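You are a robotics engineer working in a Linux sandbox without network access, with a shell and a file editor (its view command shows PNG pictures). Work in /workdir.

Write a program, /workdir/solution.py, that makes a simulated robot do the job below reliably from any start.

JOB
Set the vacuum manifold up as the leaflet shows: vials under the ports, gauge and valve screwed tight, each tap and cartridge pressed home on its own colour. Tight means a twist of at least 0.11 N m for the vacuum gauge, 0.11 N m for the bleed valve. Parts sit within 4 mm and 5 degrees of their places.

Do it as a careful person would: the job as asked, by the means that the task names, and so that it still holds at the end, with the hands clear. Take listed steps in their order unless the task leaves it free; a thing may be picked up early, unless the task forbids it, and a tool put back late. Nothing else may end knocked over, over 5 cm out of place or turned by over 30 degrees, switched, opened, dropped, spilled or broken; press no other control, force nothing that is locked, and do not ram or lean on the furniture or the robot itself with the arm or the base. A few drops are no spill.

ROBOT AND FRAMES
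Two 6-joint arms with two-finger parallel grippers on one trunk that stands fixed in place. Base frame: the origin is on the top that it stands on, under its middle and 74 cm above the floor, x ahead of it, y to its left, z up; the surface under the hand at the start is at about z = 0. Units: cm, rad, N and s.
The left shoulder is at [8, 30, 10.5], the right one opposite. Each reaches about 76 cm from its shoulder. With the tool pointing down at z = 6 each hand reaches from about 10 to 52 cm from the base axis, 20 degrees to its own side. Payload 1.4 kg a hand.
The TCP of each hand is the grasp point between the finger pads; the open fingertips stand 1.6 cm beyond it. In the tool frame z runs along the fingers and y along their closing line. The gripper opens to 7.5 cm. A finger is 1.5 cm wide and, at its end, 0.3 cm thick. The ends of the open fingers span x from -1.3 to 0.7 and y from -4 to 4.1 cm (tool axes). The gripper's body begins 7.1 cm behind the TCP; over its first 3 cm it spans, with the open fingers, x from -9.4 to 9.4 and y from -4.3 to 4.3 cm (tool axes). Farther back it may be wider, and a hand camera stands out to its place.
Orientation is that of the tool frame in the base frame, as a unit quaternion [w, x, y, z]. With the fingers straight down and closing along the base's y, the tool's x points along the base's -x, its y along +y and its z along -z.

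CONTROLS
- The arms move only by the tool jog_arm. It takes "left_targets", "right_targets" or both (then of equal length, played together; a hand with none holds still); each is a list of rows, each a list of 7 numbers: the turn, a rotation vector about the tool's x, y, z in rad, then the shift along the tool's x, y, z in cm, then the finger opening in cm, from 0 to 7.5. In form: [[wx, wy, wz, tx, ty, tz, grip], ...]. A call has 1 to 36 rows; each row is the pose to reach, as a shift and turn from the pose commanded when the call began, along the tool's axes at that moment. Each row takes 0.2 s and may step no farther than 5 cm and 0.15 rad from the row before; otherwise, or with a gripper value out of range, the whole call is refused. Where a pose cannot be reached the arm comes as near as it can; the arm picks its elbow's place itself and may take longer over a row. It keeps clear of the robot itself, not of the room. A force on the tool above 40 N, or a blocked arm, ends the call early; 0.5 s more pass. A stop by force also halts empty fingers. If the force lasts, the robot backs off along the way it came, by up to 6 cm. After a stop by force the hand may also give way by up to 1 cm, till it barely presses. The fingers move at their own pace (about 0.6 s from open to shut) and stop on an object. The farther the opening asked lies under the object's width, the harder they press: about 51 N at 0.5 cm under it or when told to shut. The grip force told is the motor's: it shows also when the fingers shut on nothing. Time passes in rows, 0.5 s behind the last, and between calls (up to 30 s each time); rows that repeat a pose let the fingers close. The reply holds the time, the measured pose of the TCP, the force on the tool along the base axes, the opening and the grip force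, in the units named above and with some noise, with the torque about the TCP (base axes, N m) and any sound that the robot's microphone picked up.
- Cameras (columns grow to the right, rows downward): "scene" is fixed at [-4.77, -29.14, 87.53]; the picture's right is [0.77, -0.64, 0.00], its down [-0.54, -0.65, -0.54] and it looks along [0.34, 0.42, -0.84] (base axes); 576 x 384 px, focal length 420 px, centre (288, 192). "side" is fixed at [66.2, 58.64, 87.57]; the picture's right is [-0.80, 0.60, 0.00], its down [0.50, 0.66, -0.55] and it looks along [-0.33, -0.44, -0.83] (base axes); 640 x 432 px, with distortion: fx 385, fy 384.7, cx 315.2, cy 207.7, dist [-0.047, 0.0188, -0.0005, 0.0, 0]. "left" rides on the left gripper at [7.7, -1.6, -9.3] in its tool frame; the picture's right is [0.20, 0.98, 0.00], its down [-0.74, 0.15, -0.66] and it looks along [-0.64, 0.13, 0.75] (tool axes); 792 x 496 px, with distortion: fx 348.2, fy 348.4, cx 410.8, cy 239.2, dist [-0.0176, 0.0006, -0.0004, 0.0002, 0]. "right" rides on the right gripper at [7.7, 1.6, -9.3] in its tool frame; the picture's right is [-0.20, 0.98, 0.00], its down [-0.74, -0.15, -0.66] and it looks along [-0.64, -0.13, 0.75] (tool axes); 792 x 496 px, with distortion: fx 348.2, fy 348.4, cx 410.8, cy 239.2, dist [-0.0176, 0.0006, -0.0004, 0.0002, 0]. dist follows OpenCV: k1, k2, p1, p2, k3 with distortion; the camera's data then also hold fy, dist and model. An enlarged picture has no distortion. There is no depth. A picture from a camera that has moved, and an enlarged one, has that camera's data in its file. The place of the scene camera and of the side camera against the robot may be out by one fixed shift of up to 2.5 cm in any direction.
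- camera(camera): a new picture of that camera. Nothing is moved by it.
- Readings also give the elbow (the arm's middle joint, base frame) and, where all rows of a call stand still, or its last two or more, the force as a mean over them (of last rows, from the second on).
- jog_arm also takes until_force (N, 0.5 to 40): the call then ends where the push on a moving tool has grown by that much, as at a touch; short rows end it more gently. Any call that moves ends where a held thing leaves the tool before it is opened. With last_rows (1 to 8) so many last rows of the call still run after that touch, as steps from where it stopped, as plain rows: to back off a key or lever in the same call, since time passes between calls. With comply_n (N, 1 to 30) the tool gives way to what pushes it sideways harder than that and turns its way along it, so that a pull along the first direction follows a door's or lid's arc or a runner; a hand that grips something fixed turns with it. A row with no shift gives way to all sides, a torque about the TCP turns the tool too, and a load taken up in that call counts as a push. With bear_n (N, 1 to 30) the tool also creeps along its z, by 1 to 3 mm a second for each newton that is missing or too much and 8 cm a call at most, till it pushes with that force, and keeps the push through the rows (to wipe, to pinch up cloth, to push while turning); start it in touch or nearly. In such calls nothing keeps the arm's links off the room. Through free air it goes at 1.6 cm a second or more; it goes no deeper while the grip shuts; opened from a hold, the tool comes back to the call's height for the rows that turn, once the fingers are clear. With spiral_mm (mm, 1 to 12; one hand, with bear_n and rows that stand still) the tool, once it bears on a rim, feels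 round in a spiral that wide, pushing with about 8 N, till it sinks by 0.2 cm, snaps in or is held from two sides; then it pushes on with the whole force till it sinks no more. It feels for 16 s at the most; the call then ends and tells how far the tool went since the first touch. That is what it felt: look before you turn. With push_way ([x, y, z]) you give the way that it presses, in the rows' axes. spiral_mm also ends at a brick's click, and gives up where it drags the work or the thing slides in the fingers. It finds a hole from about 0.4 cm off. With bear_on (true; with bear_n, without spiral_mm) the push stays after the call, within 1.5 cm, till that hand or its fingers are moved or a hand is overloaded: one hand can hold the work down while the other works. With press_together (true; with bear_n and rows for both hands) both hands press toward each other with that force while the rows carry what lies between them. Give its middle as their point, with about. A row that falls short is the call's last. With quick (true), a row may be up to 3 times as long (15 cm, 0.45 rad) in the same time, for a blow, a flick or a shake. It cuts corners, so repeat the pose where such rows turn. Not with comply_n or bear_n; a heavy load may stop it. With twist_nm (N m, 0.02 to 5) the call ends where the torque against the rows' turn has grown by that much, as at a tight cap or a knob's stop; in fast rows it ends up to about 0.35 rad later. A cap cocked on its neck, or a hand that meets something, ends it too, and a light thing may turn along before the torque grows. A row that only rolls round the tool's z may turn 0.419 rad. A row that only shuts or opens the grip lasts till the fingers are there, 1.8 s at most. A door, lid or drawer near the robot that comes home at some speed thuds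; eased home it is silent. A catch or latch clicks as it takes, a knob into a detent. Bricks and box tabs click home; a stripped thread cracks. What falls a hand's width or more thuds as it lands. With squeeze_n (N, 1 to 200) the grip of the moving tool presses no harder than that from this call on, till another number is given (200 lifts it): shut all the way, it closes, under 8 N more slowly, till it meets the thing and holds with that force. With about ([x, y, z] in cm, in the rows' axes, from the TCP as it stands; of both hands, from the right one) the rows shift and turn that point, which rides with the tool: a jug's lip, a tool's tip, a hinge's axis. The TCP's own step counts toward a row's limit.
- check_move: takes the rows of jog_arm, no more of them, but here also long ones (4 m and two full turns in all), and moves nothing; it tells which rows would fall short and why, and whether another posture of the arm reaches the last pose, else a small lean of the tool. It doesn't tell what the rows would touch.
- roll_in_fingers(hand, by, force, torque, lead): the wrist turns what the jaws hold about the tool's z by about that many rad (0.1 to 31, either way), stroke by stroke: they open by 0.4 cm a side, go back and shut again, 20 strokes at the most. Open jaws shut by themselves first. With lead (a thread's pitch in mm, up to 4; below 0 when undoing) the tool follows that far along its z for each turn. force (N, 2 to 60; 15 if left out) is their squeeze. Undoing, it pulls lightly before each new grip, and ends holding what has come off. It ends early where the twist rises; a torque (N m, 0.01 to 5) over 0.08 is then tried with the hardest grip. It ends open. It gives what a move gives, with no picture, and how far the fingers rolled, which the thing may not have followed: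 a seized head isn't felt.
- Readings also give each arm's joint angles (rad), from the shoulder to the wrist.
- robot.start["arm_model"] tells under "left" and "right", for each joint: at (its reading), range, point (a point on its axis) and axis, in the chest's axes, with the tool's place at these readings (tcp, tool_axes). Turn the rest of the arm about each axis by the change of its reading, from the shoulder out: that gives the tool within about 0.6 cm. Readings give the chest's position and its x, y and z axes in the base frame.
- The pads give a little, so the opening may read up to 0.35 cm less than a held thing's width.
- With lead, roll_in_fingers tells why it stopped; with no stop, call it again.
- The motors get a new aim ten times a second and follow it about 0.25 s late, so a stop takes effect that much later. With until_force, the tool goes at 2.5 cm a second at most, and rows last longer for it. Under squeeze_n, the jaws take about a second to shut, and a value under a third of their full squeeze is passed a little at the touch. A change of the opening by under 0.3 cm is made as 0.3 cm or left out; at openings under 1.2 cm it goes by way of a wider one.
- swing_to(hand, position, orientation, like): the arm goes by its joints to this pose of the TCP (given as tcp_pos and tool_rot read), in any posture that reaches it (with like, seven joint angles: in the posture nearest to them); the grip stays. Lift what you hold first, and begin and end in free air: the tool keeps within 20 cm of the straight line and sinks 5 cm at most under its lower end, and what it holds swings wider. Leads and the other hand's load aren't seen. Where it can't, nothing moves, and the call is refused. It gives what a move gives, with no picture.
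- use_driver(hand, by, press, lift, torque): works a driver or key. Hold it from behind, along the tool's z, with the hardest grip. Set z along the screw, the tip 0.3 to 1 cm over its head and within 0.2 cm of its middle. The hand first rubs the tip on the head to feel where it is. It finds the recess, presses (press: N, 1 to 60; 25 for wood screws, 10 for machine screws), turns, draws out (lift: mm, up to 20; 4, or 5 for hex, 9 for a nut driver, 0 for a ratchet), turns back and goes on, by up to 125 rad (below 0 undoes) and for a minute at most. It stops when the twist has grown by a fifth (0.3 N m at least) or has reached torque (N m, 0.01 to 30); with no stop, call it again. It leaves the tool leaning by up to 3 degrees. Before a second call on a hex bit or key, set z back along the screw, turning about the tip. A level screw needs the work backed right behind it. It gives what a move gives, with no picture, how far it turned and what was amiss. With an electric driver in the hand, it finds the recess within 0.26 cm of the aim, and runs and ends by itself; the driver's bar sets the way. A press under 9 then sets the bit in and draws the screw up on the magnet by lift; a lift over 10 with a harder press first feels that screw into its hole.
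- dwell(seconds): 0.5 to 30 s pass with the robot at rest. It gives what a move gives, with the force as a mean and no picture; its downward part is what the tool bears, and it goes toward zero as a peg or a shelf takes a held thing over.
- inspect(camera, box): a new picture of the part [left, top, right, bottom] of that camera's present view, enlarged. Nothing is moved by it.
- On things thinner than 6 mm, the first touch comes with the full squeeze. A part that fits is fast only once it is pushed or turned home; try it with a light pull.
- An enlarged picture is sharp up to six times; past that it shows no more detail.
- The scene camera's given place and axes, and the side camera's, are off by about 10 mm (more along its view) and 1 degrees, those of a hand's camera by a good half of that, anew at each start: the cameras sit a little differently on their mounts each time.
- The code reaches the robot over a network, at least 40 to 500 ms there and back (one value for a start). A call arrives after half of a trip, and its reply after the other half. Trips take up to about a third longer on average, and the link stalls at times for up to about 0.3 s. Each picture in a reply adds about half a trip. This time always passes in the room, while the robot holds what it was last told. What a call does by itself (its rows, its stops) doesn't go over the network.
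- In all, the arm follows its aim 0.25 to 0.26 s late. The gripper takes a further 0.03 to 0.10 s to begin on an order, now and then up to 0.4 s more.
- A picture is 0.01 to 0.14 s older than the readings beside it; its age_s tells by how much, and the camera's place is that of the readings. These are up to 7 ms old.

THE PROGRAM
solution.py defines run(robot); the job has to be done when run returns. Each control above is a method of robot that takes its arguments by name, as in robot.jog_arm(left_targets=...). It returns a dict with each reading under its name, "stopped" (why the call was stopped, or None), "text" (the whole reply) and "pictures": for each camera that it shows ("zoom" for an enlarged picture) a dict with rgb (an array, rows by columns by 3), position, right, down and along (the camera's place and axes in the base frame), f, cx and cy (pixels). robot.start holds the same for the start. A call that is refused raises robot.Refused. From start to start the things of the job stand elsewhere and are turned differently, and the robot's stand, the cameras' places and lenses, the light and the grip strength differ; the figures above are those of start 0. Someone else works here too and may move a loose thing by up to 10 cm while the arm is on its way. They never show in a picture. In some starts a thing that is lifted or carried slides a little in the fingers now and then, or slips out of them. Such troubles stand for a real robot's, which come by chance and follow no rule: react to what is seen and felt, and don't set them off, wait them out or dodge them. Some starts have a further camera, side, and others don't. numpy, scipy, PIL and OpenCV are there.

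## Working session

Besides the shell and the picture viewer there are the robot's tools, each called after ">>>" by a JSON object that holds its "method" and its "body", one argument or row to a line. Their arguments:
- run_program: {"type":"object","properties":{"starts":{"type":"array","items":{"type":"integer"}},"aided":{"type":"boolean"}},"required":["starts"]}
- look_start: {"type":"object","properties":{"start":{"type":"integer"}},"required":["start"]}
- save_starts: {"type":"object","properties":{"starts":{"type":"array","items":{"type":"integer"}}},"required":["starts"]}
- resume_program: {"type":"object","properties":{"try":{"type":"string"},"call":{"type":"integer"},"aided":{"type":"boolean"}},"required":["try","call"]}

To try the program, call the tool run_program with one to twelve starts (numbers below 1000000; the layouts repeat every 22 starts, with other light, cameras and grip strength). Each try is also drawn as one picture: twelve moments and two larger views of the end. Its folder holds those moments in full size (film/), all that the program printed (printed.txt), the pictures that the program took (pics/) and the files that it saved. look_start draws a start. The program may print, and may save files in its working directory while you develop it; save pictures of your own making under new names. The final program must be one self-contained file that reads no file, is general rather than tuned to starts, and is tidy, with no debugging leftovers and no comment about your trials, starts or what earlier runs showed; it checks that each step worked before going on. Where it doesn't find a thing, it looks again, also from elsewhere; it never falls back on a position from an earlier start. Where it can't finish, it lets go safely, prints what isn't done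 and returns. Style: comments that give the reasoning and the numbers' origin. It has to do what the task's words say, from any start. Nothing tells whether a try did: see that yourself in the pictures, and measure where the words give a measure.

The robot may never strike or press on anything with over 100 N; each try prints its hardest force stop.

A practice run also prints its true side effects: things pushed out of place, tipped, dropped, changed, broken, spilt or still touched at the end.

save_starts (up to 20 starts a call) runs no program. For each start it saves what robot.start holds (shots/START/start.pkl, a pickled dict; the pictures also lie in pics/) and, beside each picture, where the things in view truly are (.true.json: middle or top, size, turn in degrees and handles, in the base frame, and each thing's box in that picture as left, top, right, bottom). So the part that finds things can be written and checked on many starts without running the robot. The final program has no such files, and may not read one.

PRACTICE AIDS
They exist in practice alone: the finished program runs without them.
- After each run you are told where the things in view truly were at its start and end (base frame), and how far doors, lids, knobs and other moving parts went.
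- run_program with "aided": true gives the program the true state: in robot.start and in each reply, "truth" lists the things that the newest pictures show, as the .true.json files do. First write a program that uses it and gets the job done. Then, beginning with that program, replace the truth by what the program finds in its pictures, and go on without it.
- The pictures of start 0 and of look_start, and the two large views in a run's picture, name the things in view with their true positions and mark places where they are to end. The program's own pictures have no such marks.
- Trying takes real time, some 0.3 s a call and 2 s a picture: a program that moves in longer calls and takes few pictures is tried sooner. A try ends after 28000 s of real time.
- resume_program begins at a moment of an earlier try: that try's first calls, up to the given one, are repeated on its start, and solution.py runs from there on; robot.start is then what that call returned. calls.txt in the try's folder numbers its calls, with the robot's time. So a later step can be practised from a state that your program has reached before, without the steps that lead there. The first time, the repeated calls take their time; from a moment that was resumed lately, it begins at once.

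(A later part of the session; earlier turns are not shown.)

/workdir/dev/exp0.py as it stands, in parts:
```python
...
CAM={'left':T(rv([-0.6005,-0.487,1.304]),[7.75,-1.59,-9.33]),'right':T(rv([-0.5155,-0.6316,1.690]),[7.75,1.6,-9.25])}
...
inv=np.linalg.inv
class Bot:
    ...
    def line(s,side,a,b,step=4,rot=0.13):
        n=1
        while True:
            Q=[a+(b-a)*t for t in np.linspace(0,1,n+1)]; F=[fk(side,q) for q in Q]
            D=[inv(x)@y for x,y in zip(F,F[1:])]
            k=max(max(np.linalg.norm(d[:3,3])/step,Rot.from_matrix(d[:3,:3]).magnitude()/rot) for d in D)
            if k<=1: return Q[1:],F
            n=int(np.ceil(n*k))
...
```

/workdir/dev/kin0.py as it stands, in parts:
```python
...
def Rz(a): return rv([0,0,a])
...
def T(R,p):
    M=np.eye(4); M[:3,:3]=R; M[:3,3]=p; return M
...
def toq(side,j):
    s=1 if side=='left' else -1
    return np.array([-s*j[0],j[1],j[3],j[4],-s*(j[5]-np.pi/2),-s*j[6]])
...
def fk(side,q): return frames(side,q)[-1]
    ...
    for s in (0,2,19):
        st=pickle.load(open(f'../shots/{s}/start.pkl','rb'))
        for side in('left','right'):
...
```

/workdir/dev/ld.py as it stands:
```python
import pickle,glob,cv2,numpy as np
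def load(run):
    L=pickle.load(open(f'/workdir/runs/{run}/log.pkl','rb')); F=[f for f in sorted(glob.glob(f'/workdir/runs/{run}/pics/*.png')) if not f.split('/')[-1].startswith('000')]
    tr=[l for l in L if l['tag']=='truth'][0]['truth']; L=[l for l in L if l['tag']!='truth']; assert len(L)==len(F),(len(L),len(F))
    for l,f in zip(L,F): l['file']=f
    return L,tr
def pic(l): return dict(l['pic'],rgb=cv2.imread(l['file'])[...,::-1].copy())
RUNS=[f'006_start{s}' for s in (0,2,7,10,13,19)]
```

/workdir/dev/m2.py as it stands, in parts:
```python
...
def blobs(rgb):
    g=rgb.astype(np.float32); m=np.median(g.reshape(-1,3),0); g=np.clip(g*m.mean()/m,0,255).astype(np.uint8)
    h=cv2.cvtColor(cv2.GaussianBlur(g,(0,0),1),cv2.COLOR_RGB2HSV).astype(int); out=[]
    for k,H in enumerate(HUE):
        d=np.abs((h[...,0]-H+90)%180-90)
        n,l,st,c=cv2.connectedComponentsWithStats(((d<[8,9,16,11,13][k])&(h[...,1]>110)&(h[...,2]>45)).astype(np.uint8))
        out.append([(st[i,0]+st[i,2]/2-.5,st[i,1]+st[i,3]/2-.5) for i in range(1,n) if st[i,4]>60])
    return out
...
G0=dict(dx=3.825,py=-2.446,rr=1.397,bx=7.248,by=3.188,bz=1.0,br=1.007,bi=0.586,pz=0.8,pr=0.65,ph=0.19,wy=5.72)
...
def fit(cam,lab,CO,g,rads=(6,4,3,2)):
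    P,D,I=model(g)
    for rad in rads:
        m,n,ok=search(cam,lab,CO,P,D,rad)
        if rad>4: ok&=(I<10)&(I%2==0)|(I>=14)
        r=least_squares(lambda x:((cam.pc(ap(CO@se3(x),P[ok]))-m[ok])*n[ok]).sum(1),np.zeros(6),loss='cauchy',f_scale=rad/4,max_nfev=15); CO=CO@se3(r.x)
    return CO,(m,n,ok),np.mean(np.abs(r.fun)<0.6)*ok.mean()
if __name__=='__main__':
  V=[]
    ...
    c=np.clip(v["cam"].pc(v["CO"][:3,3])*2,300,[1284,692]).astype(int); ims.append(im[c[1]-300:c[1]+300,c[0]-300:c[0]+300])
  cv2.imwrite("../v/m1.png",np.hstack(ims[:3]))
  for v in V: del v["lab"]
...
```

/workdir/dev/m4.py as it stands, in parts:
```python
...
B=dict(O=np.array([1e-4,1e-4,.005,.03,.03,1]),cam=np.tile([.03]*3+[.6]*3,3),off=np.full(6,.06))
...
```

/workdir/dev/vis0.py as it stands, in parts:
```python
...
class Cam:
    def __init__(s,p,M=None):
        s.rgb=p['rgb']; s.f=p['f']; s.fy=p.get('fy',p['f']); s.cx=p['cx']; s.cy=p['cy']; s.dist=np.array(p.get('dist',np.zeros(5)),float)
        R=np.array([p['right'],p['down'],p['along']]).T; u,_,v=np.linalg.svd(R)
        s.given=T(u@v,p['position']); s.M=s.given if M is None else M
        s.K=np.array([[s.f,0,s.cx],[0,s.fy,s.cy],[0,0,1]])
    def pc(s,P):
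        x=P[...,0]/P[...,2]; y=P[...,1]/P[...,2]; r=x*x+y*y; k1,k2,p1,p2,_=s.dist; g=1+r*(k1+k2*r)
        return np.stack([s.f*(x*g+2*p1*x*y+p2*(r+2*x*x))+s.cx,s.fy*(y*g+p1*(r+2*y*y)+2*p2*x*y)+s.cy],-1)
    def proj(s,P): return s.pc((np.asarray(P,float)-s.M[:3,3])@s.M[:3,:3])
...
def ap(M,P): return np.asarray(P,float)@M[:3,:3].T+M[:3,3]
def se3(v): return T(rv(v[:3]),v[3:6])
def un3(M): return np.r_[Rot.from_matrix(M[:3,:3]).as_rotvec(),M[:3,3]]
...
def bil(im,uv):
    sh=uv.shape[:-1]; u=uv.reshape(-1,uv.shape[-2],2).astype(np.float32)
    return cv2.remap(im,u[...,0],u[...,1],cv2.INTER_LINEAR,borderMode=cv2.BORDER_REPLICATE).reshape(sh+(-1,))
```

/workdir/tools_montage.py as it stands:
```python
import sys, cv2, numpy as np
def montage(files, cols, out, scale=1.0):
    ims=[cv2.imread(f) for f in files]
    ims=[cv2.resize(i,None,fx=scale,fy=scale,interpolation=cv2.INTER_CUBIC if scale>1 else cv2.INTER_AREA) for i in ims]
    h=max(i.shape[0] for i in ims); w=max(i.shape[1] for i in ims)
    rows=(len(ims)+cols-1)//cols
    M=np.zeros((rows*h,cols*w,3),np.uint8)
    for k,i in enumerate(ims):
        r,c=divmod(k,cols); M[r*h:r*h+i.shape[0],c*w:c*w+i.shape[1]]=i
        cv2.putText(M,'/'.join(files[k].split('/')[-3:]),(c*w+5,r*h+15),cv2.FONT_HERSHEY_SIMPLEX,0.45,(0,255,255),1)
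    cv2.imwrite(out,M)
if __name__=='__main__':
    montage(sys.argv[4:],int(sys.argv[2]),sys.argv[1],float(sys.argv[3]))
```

View /workdir/v/m1.png

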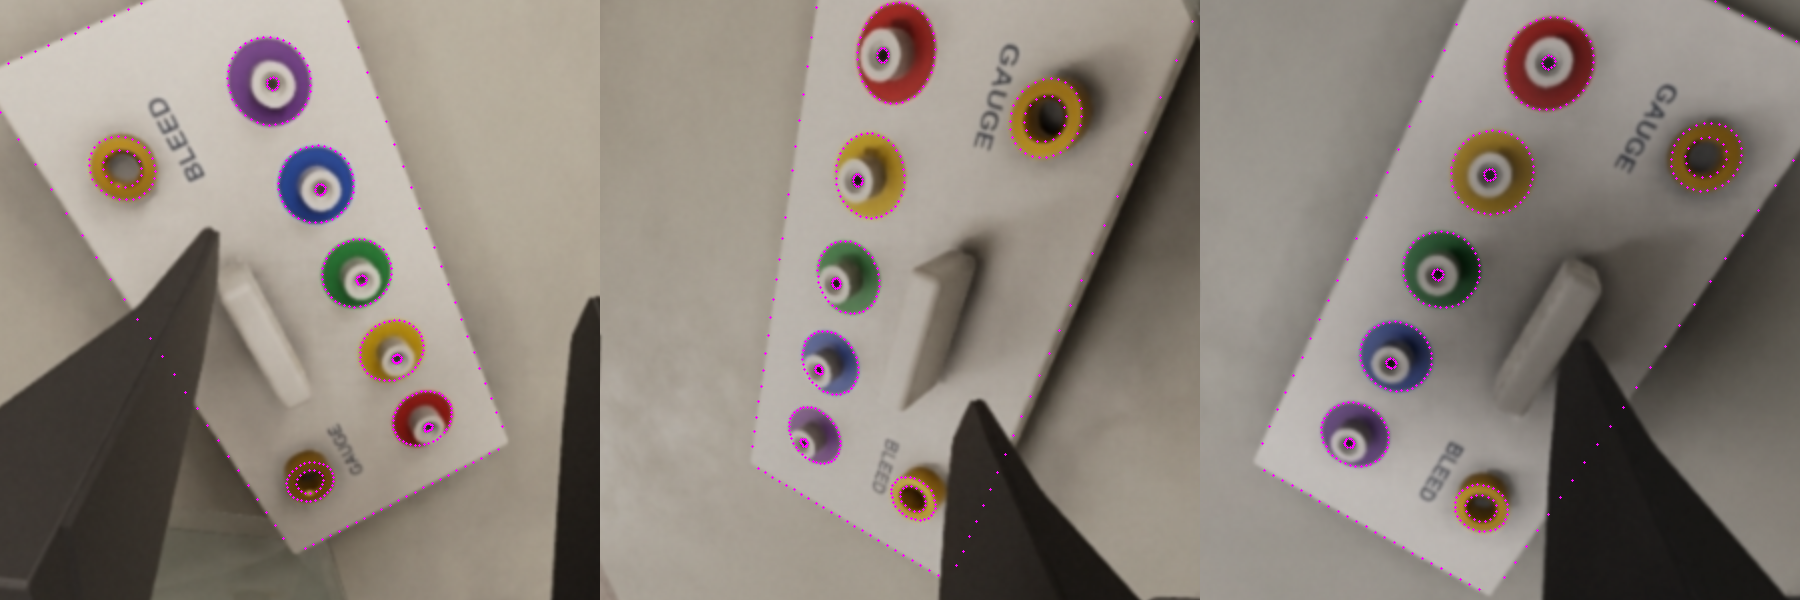

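View /workdir/v/m2.png

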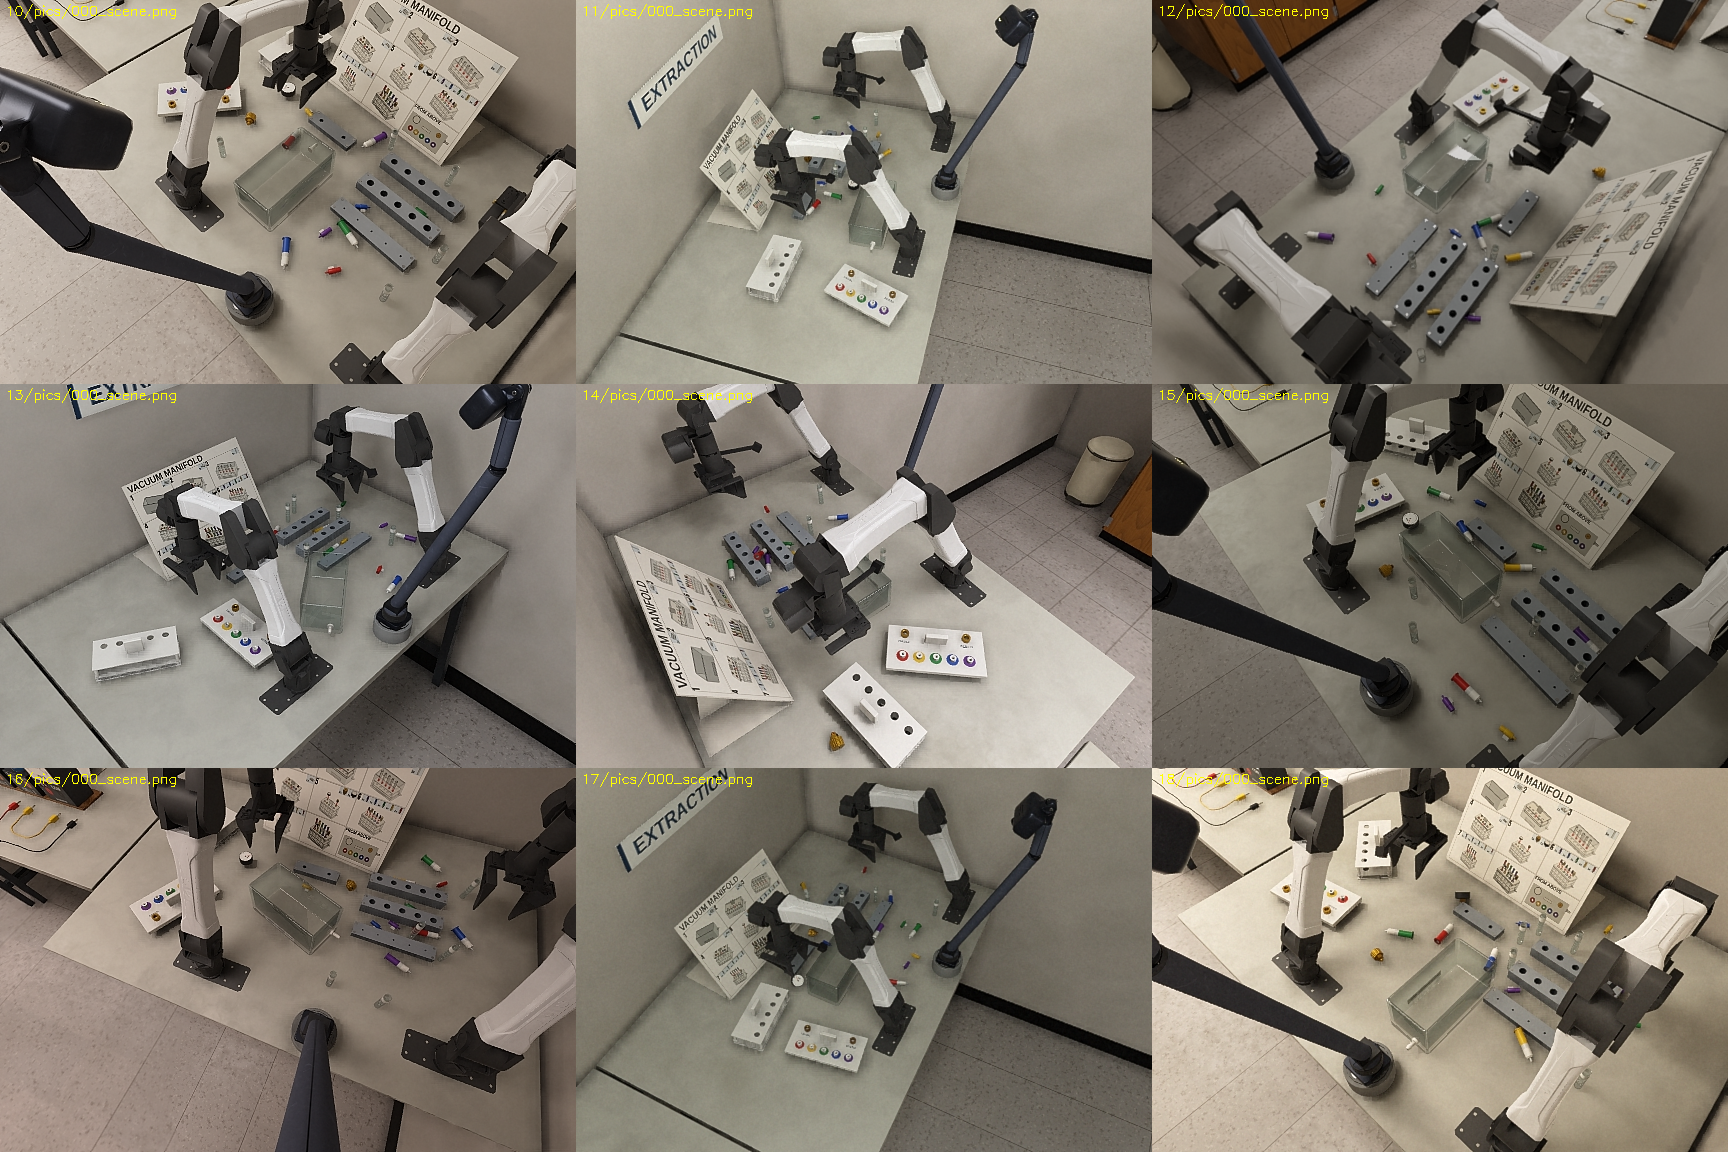

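View /workdir/v/m3.png

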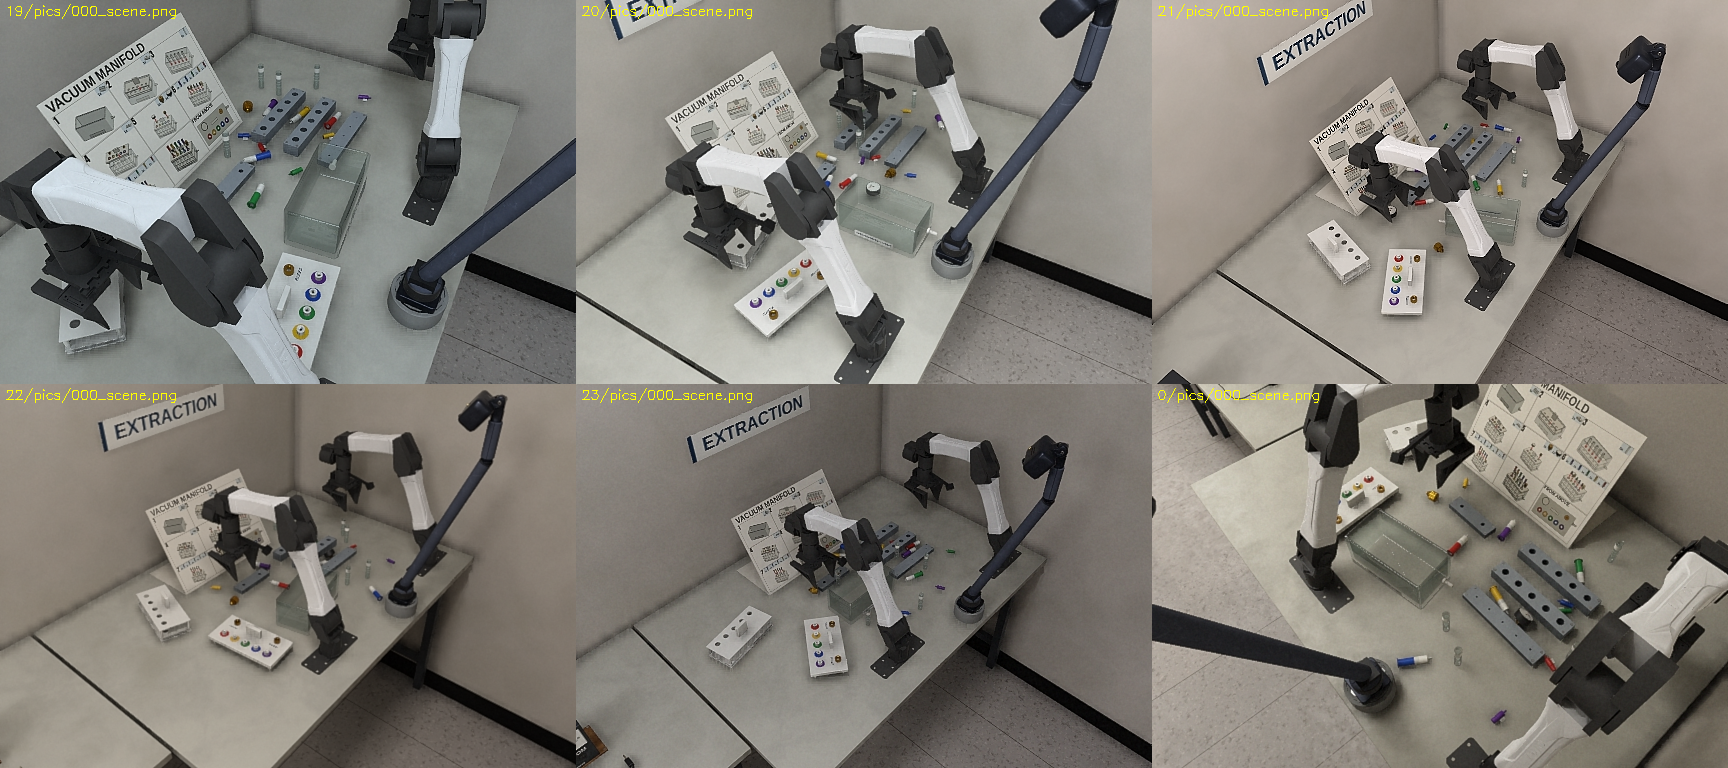

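```bash
cd /workdir/dev && rm ../v/*.png; python3 - <<'E'
import sys; sys.path.insert(0,'..')
from ld import *
from tools_montage import montage
A={}; N={}
for r in RUNS:
    L,tr=load(r)
    for l in L:
        for t in l['truth']:
            N.setdefault(t['name'],0); N[t['name']]+=1
            if ('gauge' in t['name'] or 'valve' in t['name']) and N[t['name']]<8: print(r,l['file'][-12:],t)
        if l['zoom']: A.setdefault('vial' if 'vial' in l['tag'] else l['tag'].split()[-1],[]).append(l['file'])
print(N)
montage(A['tap'][:24:2]+A['cartridge'][:12:3],4,'../v/m2.png',0.6); montage(A['hand'],3,'../v/m3.png',0.8)
E
```

```text
{'manifold tank': 539, 'manifold tube rack': 539, 'manifold cover': 539, 'collection vial': 2695, 'red manifold tap': 510, 'red cartridge': 539, 'yellow manifold tap': 539, 'yellow cartridge': 539, 'green manifold tap': 539, 'green cartridge': 539, 'blue manifold tap': 539, 'blue cartridge': 539, 'purple manifold tap': 29}
```

View /workdir/v/m2.png

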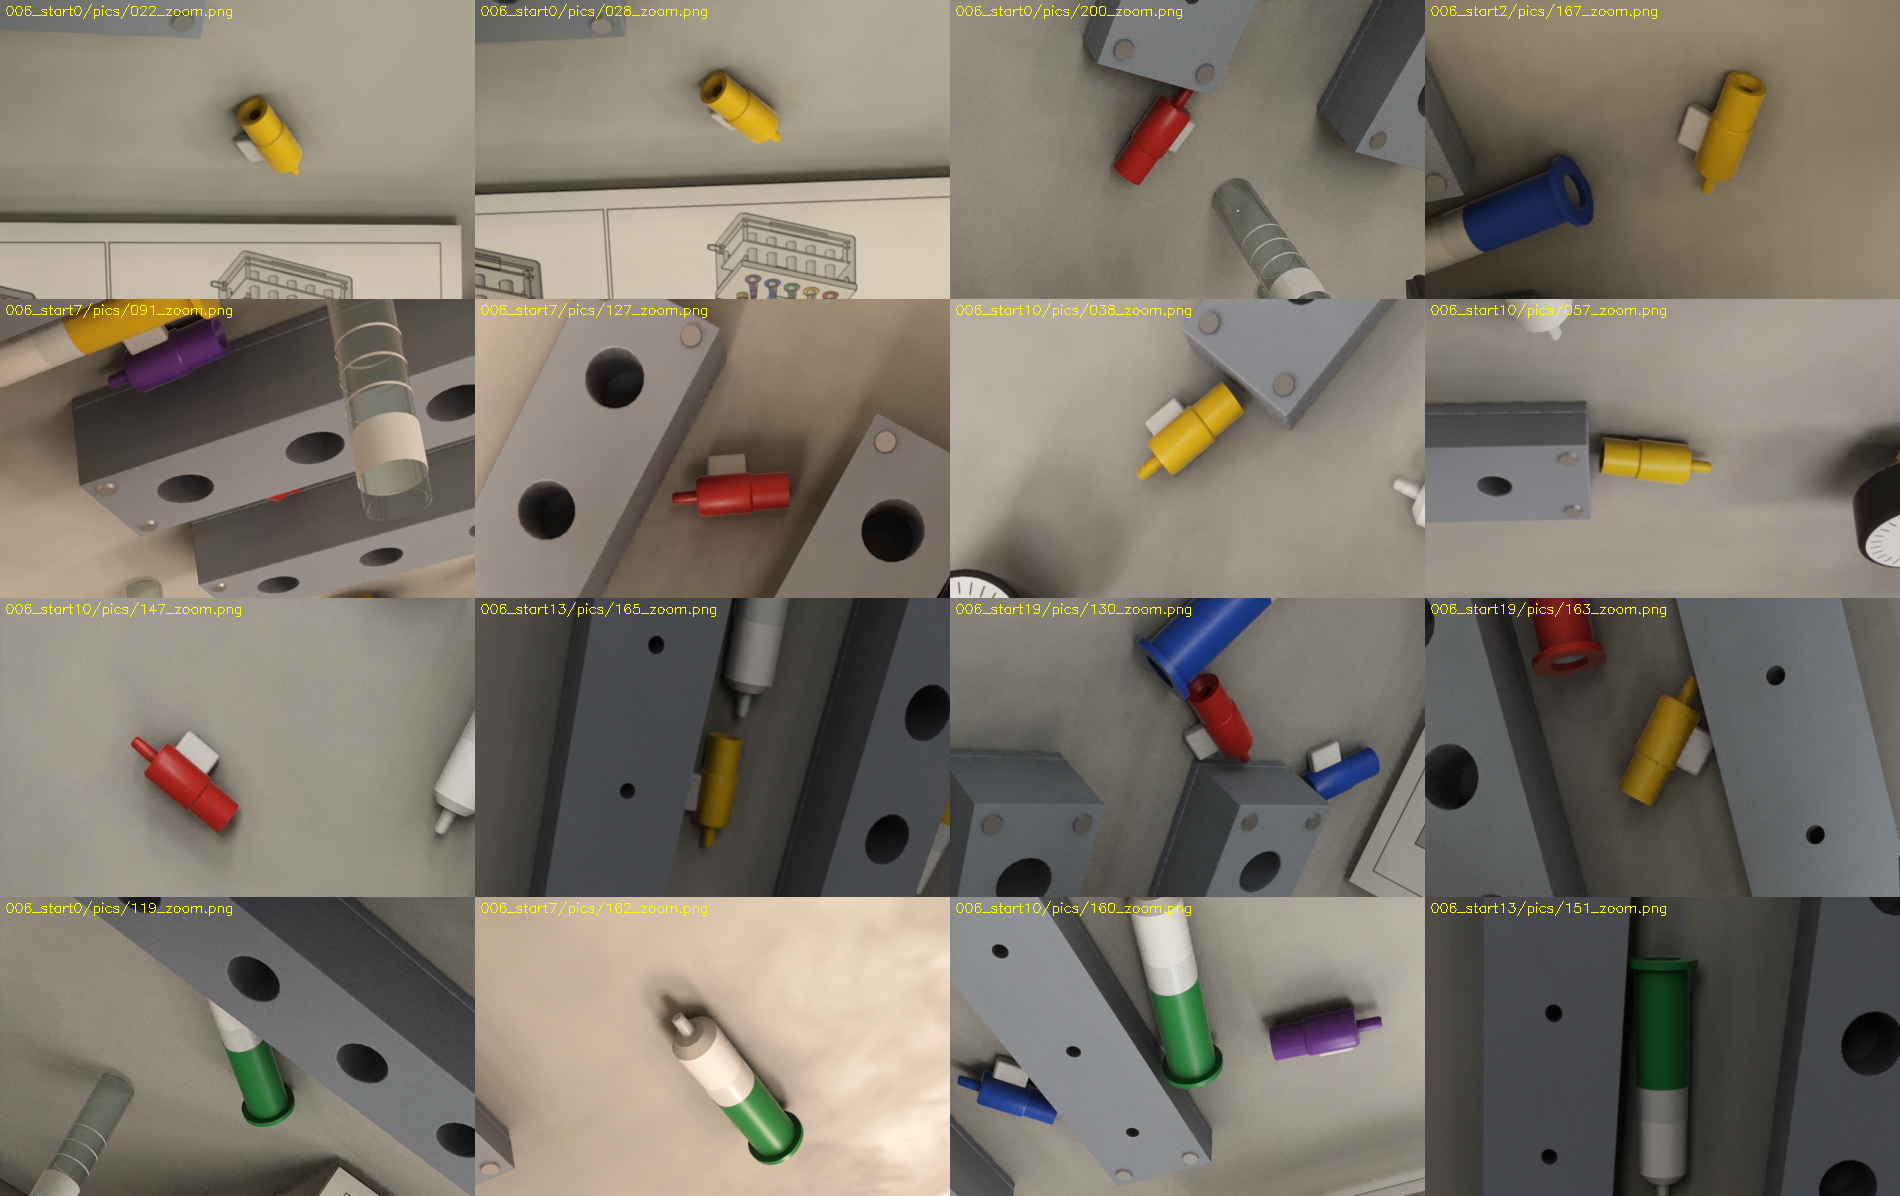

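View /workdir/v/m3.png

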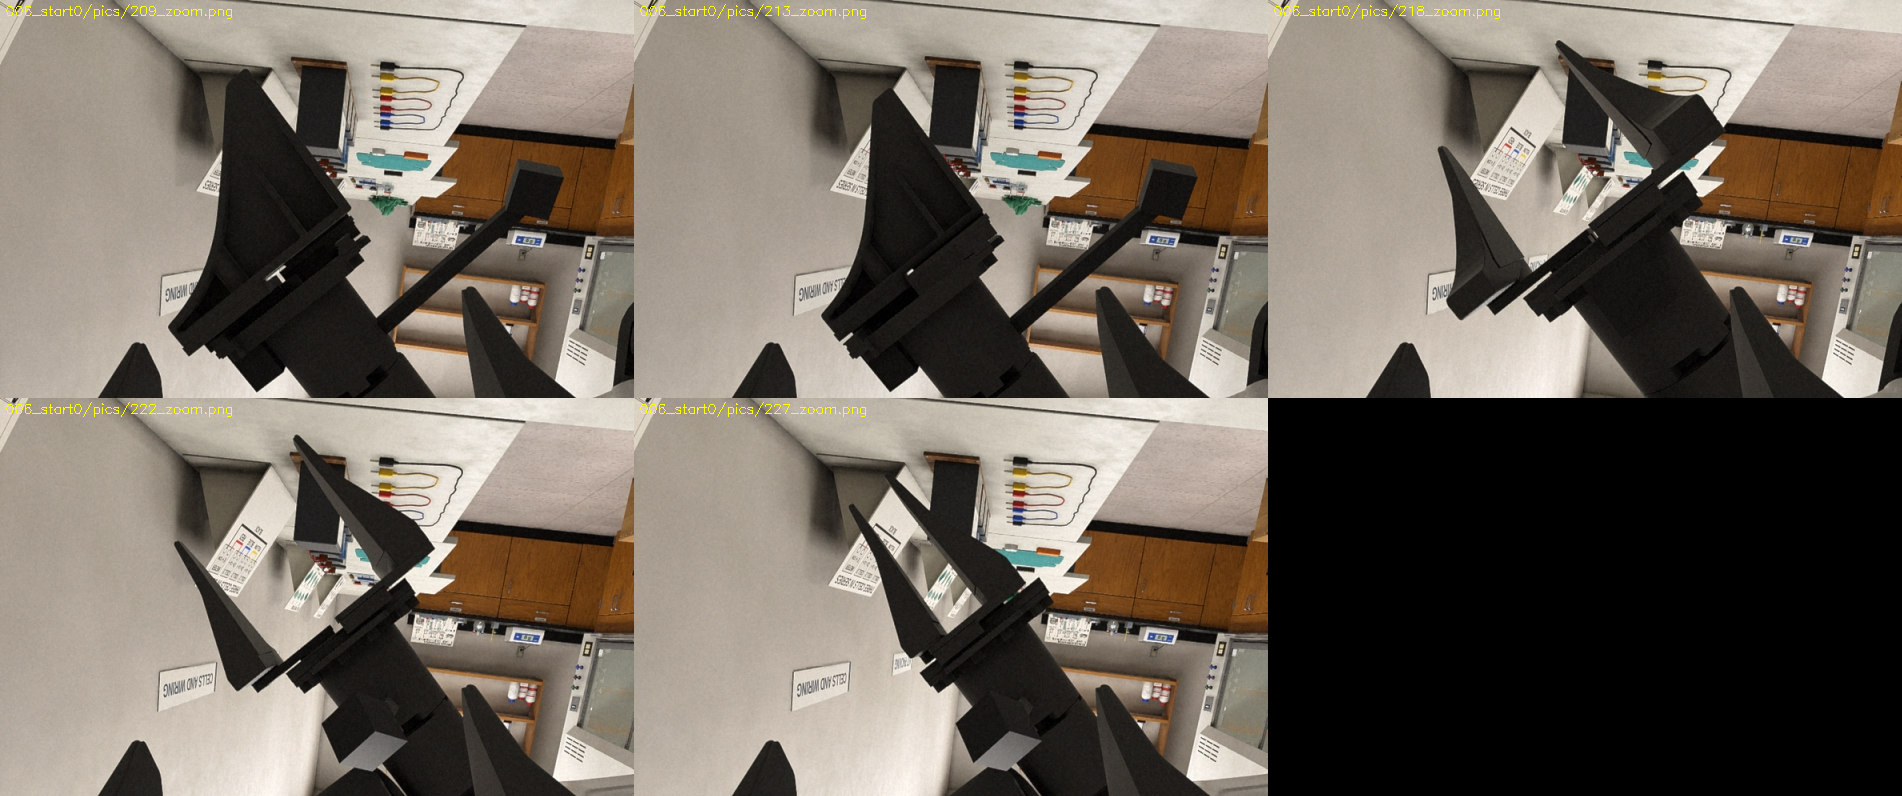

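```bash
cd /workdir/dev
cat > m5.py <<'E'
import pickle
from vis0 import *
from m2 import *
from ld import *
from exp0 import CAM
V=[]
for r in RUNS:
    L,tr=load(r); t=tr['manifold cover']; O=T(Rz(np.radians(t['yaw'])),[*t['centre'][:2],3.6])
    for l in L:
        if l['zoom'] or 'cover' not in l['tag']: continue
        cam=Cam(pic(l)); B=blobs(cam.rgb); R3=np.array([[(k-2)*3.8,-2.4,0] for k in range(5)]); CO=inv(cam.M)@O
        uv=cam.pc(ap(CO,R3)); best=None
        for k in range(5):
            for b in B[k]:
                sh=np.array(b)-uv[k]; m=[(j,min(B[j],key=lambda c:np.linalg.norm(c-uv[j]-sh))) for j in range(5) if B[j]]
                m=[(j,c) for j,c in m if np.linalg.norm(c-uv[j]-sh)<15]
                if np.linalg.norm(sh)<90 and (best is None or len(m)>len(best)): best=m
        if best is None or len(best)<4: continue
        J=[j for j,c in best]; U=np.array([c for j,c in best])
        x=least_squares(lambda x:np.r_[(cam.pc(ap(se3(x)@CO,R3[J]))-U).ravel()/2,x[:3]/0.06,x[3:]/1],np.zeros(6)).x
        lab=cv2.cvtColor(cv2.GaussianBlur(cam.rgb.astype(np.float32)/255,(0,0),0.7),cv2.COLOR_RGB2Lab)
        CO,ms,sc=fit(cam,lab,se3(x)@CO,G0,(8,6,4,3,2)); cam.rgb=None
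        if sc>0.55: V.append(dict(s=r,side=l['side'],cam=cam,CO=CO,ms=ms,sc=sc,r=l['r'],cmd=l['cmd'],O=O))
pickle.dump(V,open('V2.pkl','wb'))
for r in RUNS:
  for side in ('left','right'):
    W=[v for v in V if v['s']==r and v['side']==side]
    if len(W)<3: continue
    for v in W: v['q']=toq(side,v['r'][side+'_joint angles'])
    def res(x,raw=False):
        E=np.array([un3(inv(v['CO'])@inv(fk(side,v['q']+x[:6])@CAM[side]@se3(x[6:12]))@v['O']@T(np.eye(3),x[12:15])) for v in W])
        return E if raw else np.r_[(E/([.004]*3+[.08]*3)).ravel(),x/([.08]*6+[.01]*3+[.5]*3+[.6]*3)]
    x=np.zeros(15)
    for i in range(4):
        f=res(x); x=x-np.linalg.lstsq(np.array([(res(x+1e-5*e)-f)/1e-5 for e in np.eye(15)]).T,f,rcond=None)[0]
    E=res(x,True); print(r,side,len(W),np.degrees(x[:9]).round(1),x[9:].round(1),np.degrees(E[:,:3].std(0)).round(2),E[:,3:].std(0).round(2))
E
python3 m5.py
```

```text
006_start0 left 10 [ 1.1  0.4 -1.7 -0.7  3.4  3.1 -0.2  0.1 -0.1] [ 0.5  0.2 -0.1 -1.   0.1 -0.3] [0.23 0.16 0.18] [0.05 0.06 0.05]
006_start2 left 17 [ 0.7 -0.1 -1.   1.4  0.6  3.3 -0.5 -0.2  0. ] [-0.2 -0.2  0.3  0.1 -0.1 -0. ] [0.22 0.18 0.23] [0.05 0.12 0.04]
006_start7 left 7 [-0.8  0.  -1.   3.2  0.3  0.9 -0.1  0.2 -0. ] [ 0.6 -0.3  0.5 -0.1 -0.6  0.2] [0.21 0.11 0.22] [0.06 0.08 0.07]
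006_start10 left 10 [-2.3  1.4 -1.5  1.8 -0.8 -2.8 -0.1 -0.3 -0.4] [ 0.  -0.4  1.1 -0.8  0.1 -0.3] [0.15 0.11 0.18] [0.07 0.08 0.06]
006_start13 left 14 [-0.7 -0.7 -0.2  0.8 -0.  -3.   0.1  0.4  0.5] [-0.4 -0.2 -0.1  0.1  0.4 -0.2] [0.2  0.18 0.2 ] [0.04 0.07 0.05]
006_start19 left 9 [ 1.7  0.5 -3.4  2.3 -0.4 -0.1  0.6 -0.1 -0.2] [0.2 0.2 0.9 0.  0.8 0.6] [0.34 0.24 0.26] [0.04 0.03 0.02]
006_start19 right 4 [-1.   0.8  0.3  1.1  1.7 -0.9 -0.3 -0.6 -0.7] [ 0.4  0.3  0.2  0.4  0.8 -0.3] [0.05 0.13 0.18] [0.09 0.03 0.08]
```

```bash
cd /workdir/dev
cat > m6.py <<'E'
from vis0 import *
from ld import *
def ortho(cam,z,x0,x1,y0,y1,s=20):
    X,Y=np.meshgrid(np.arange(x1,x0,-1/s),np.arange(y1,y0,-1/s),indexing='ij')
    im=bil(cam.rgb,cam.proj(np.dstack([X,Y,X*0+z])))[...,::-1].copy()
    for x in range(int(x0),int(x1)+1,5): cv2.putText(im,str(x),(0,int((x1-x)*s)),0,.45,(0,255,255)); cv2.line(im,(0,int((x1-x)*s)),(12,int((x1-x)*s)),(0,255,255))
    for y in range(int(y0),int(y1)+1,5): cv2.putText(im,str(y),(int((y1-y)*s),22),0,.45,(0,255,255)); cv2.line(im,(int((y1-y)*s),0),(int((y1-y)*s),10),(0,255,255))
    return im
if __name__=='__main__':
    ims=[]
    for s,dy in ((0,0),(4,0),(10,0),(16,0),(2,-25),(19,-25)):
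        st=pickle.load(open(f'../shots/{s}/start.pkl','rb')); ims.append(ortho(Cam(st['pictures']['scene']),2.5,20,65,-30+dy,35+dy,9))
    cv2.imwrite('../v/m1.png',np.vstack([np.hstack(ims[:3]),np.hstack(ims[3:])]))
E
python3 m6.py
```

```text
(no output)
```

View /workdir/v/m1.png

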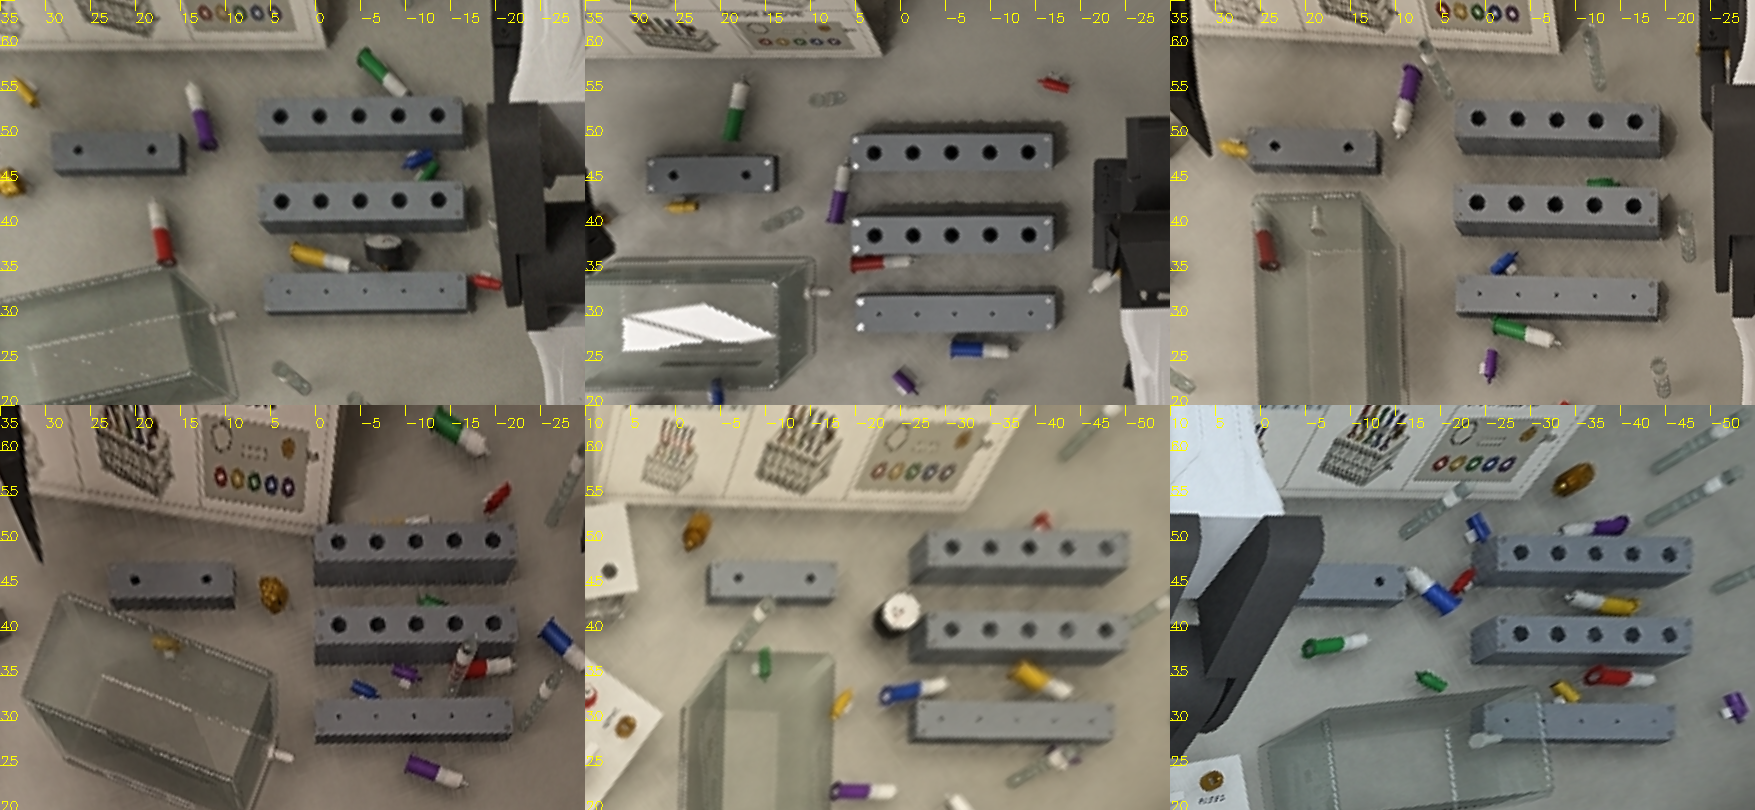

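```bash
cd /workdir/dev && python3 - <<'E'
from ld import *
from vis0 import *
out={'rack':[],'tank':[],'vial':[],'cover':[]}
for r in RUNS:
    L,tr=load(r)
    for l in L:
        for k in out:
            if k in l['tag'] and 'cal' not in l['tag']:
                if k=='vial':
                    if l['zoom']: out[k].append((0,cv2.resize(cv2.imread(l['file']),(480,300))))
                    continue
                t=[t for t in l['truth'] if k in t['name'] and 'box' in t]
                if not t: continue
                b=t[0]['box']; im=cv2.imread(l['file']); c=np.clip([(b[0]+b[2])//2,(b[1]+b[3])//2],[160,100],[632,396])
                im=cv2.resize(im[c[1]-100:c[1]+100,c[0]-160:c[0]+160],(480,300),interpolation=cv2.INTER_CUBIC); cv2.putText(im,l['file'][14:],(0,12),0,.4,(0,0,255))
                out[k].append((l['pic']['position'][2],im))
S={k:[i for _,i in sorted(v,key=lambda x:x[0])] for k,v in out.items()}
cv2.imwrite('../v/m1.png',np.vstack([np.hstack(S['rack'][:3]+S['rack'][-2:-1]),np.hstack(S['tank'][2:5]+S['tank'][-2:-1]),np.hstack(S['cover'][:2]+S['vial'][1:7:3])]))
E
```

```text
Traceback (most recent call last):
  File "<stdin>", line 18, in <module>
ValueError: need at least one array to concatenate
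```

View /workdir/v/m1.png

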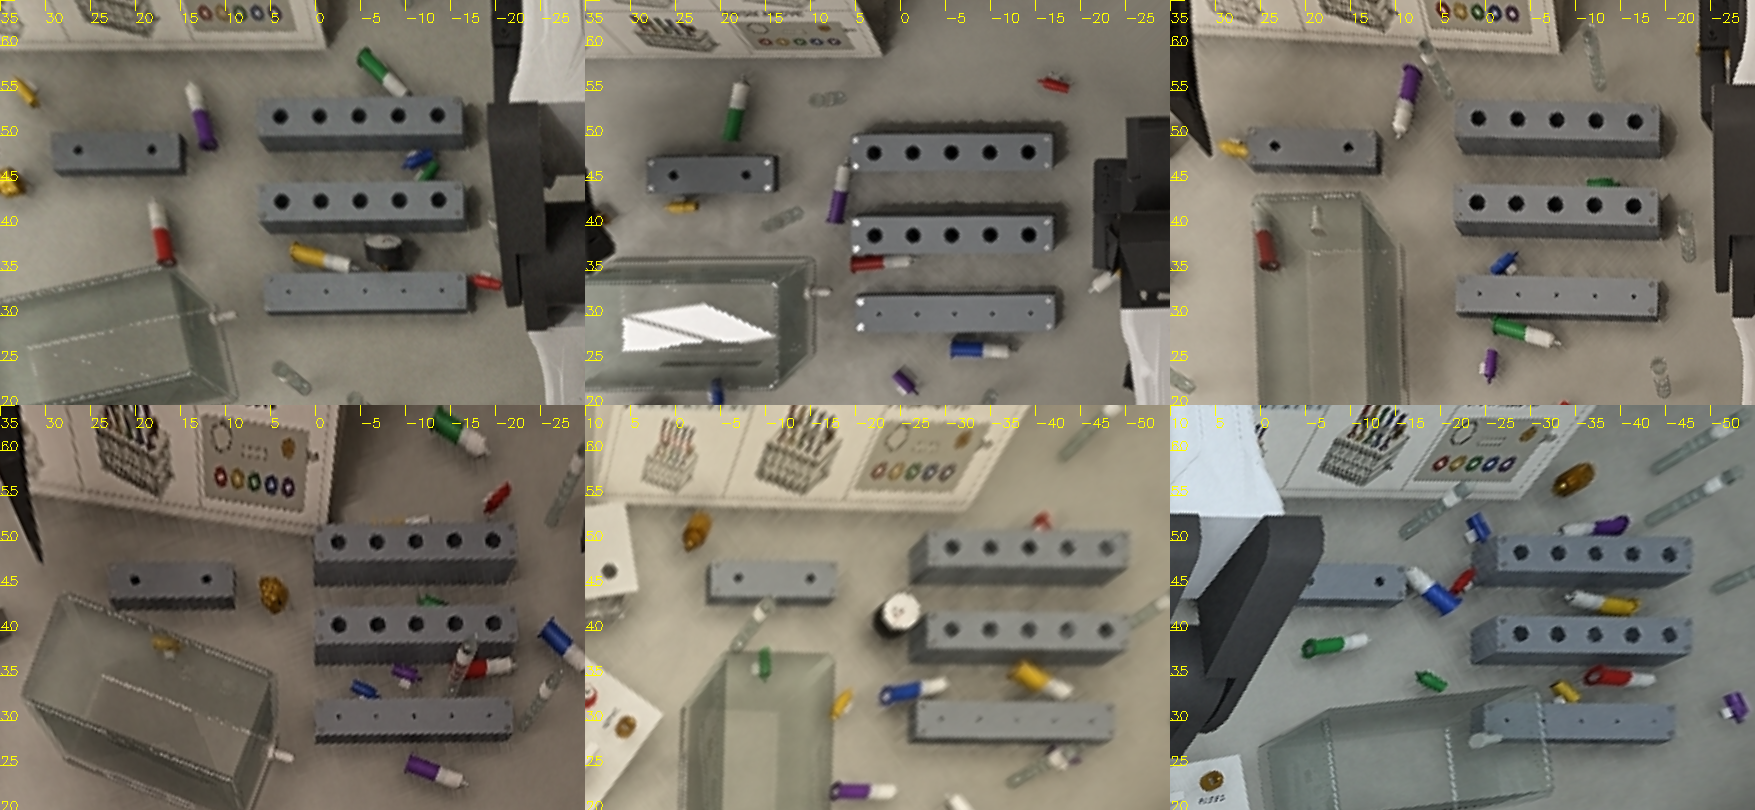

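```bash
cd /workdir/dev && rm -f ../v/*.png; python3 - <<'E'
from ld import *
from vis0 import *
out={'rack':[],'tank':[],'vial':[],'cover':[]}
for r in RUNS:
    L,tr=load(r)
    for l in L:
        for k in out:
            if k in l['tag'] and 'cal' not in l['tag']:
                if k=='vial':
                    if l['zoom']: out[k].append((0,cv2.resize(cv2.imread(l['file']),(480,300))))
                    continue
                im=cv2.imread(l['file']); c=[411,125]
                im=cv2.resize(im[c[1]-125:c[1]+125,c[0]-200:c[0]+200],(480,300),interpolation=cv2.INTER_CUBIC); cv2.putText(im,l['file'][14:],(0,12),0,.4,(0,0,255))
                out[k].append((l['pic']['position'][2],im))
S={k:[i for _,i in sorted(v,key=lambda x:x[0])] for k,v in out.items()}
cv2.imwrite('../v/m1.png',np.vstack([np.hstack(S['rack'][:3]+S['rack'][-2:-1]),np.hstack(S['tank'][2:5]+S['tank'][-2:-1]),np.hstack(S['cover'][:2]+S['vial'][1:7:3])]))
E
```

```text
(no output)
```

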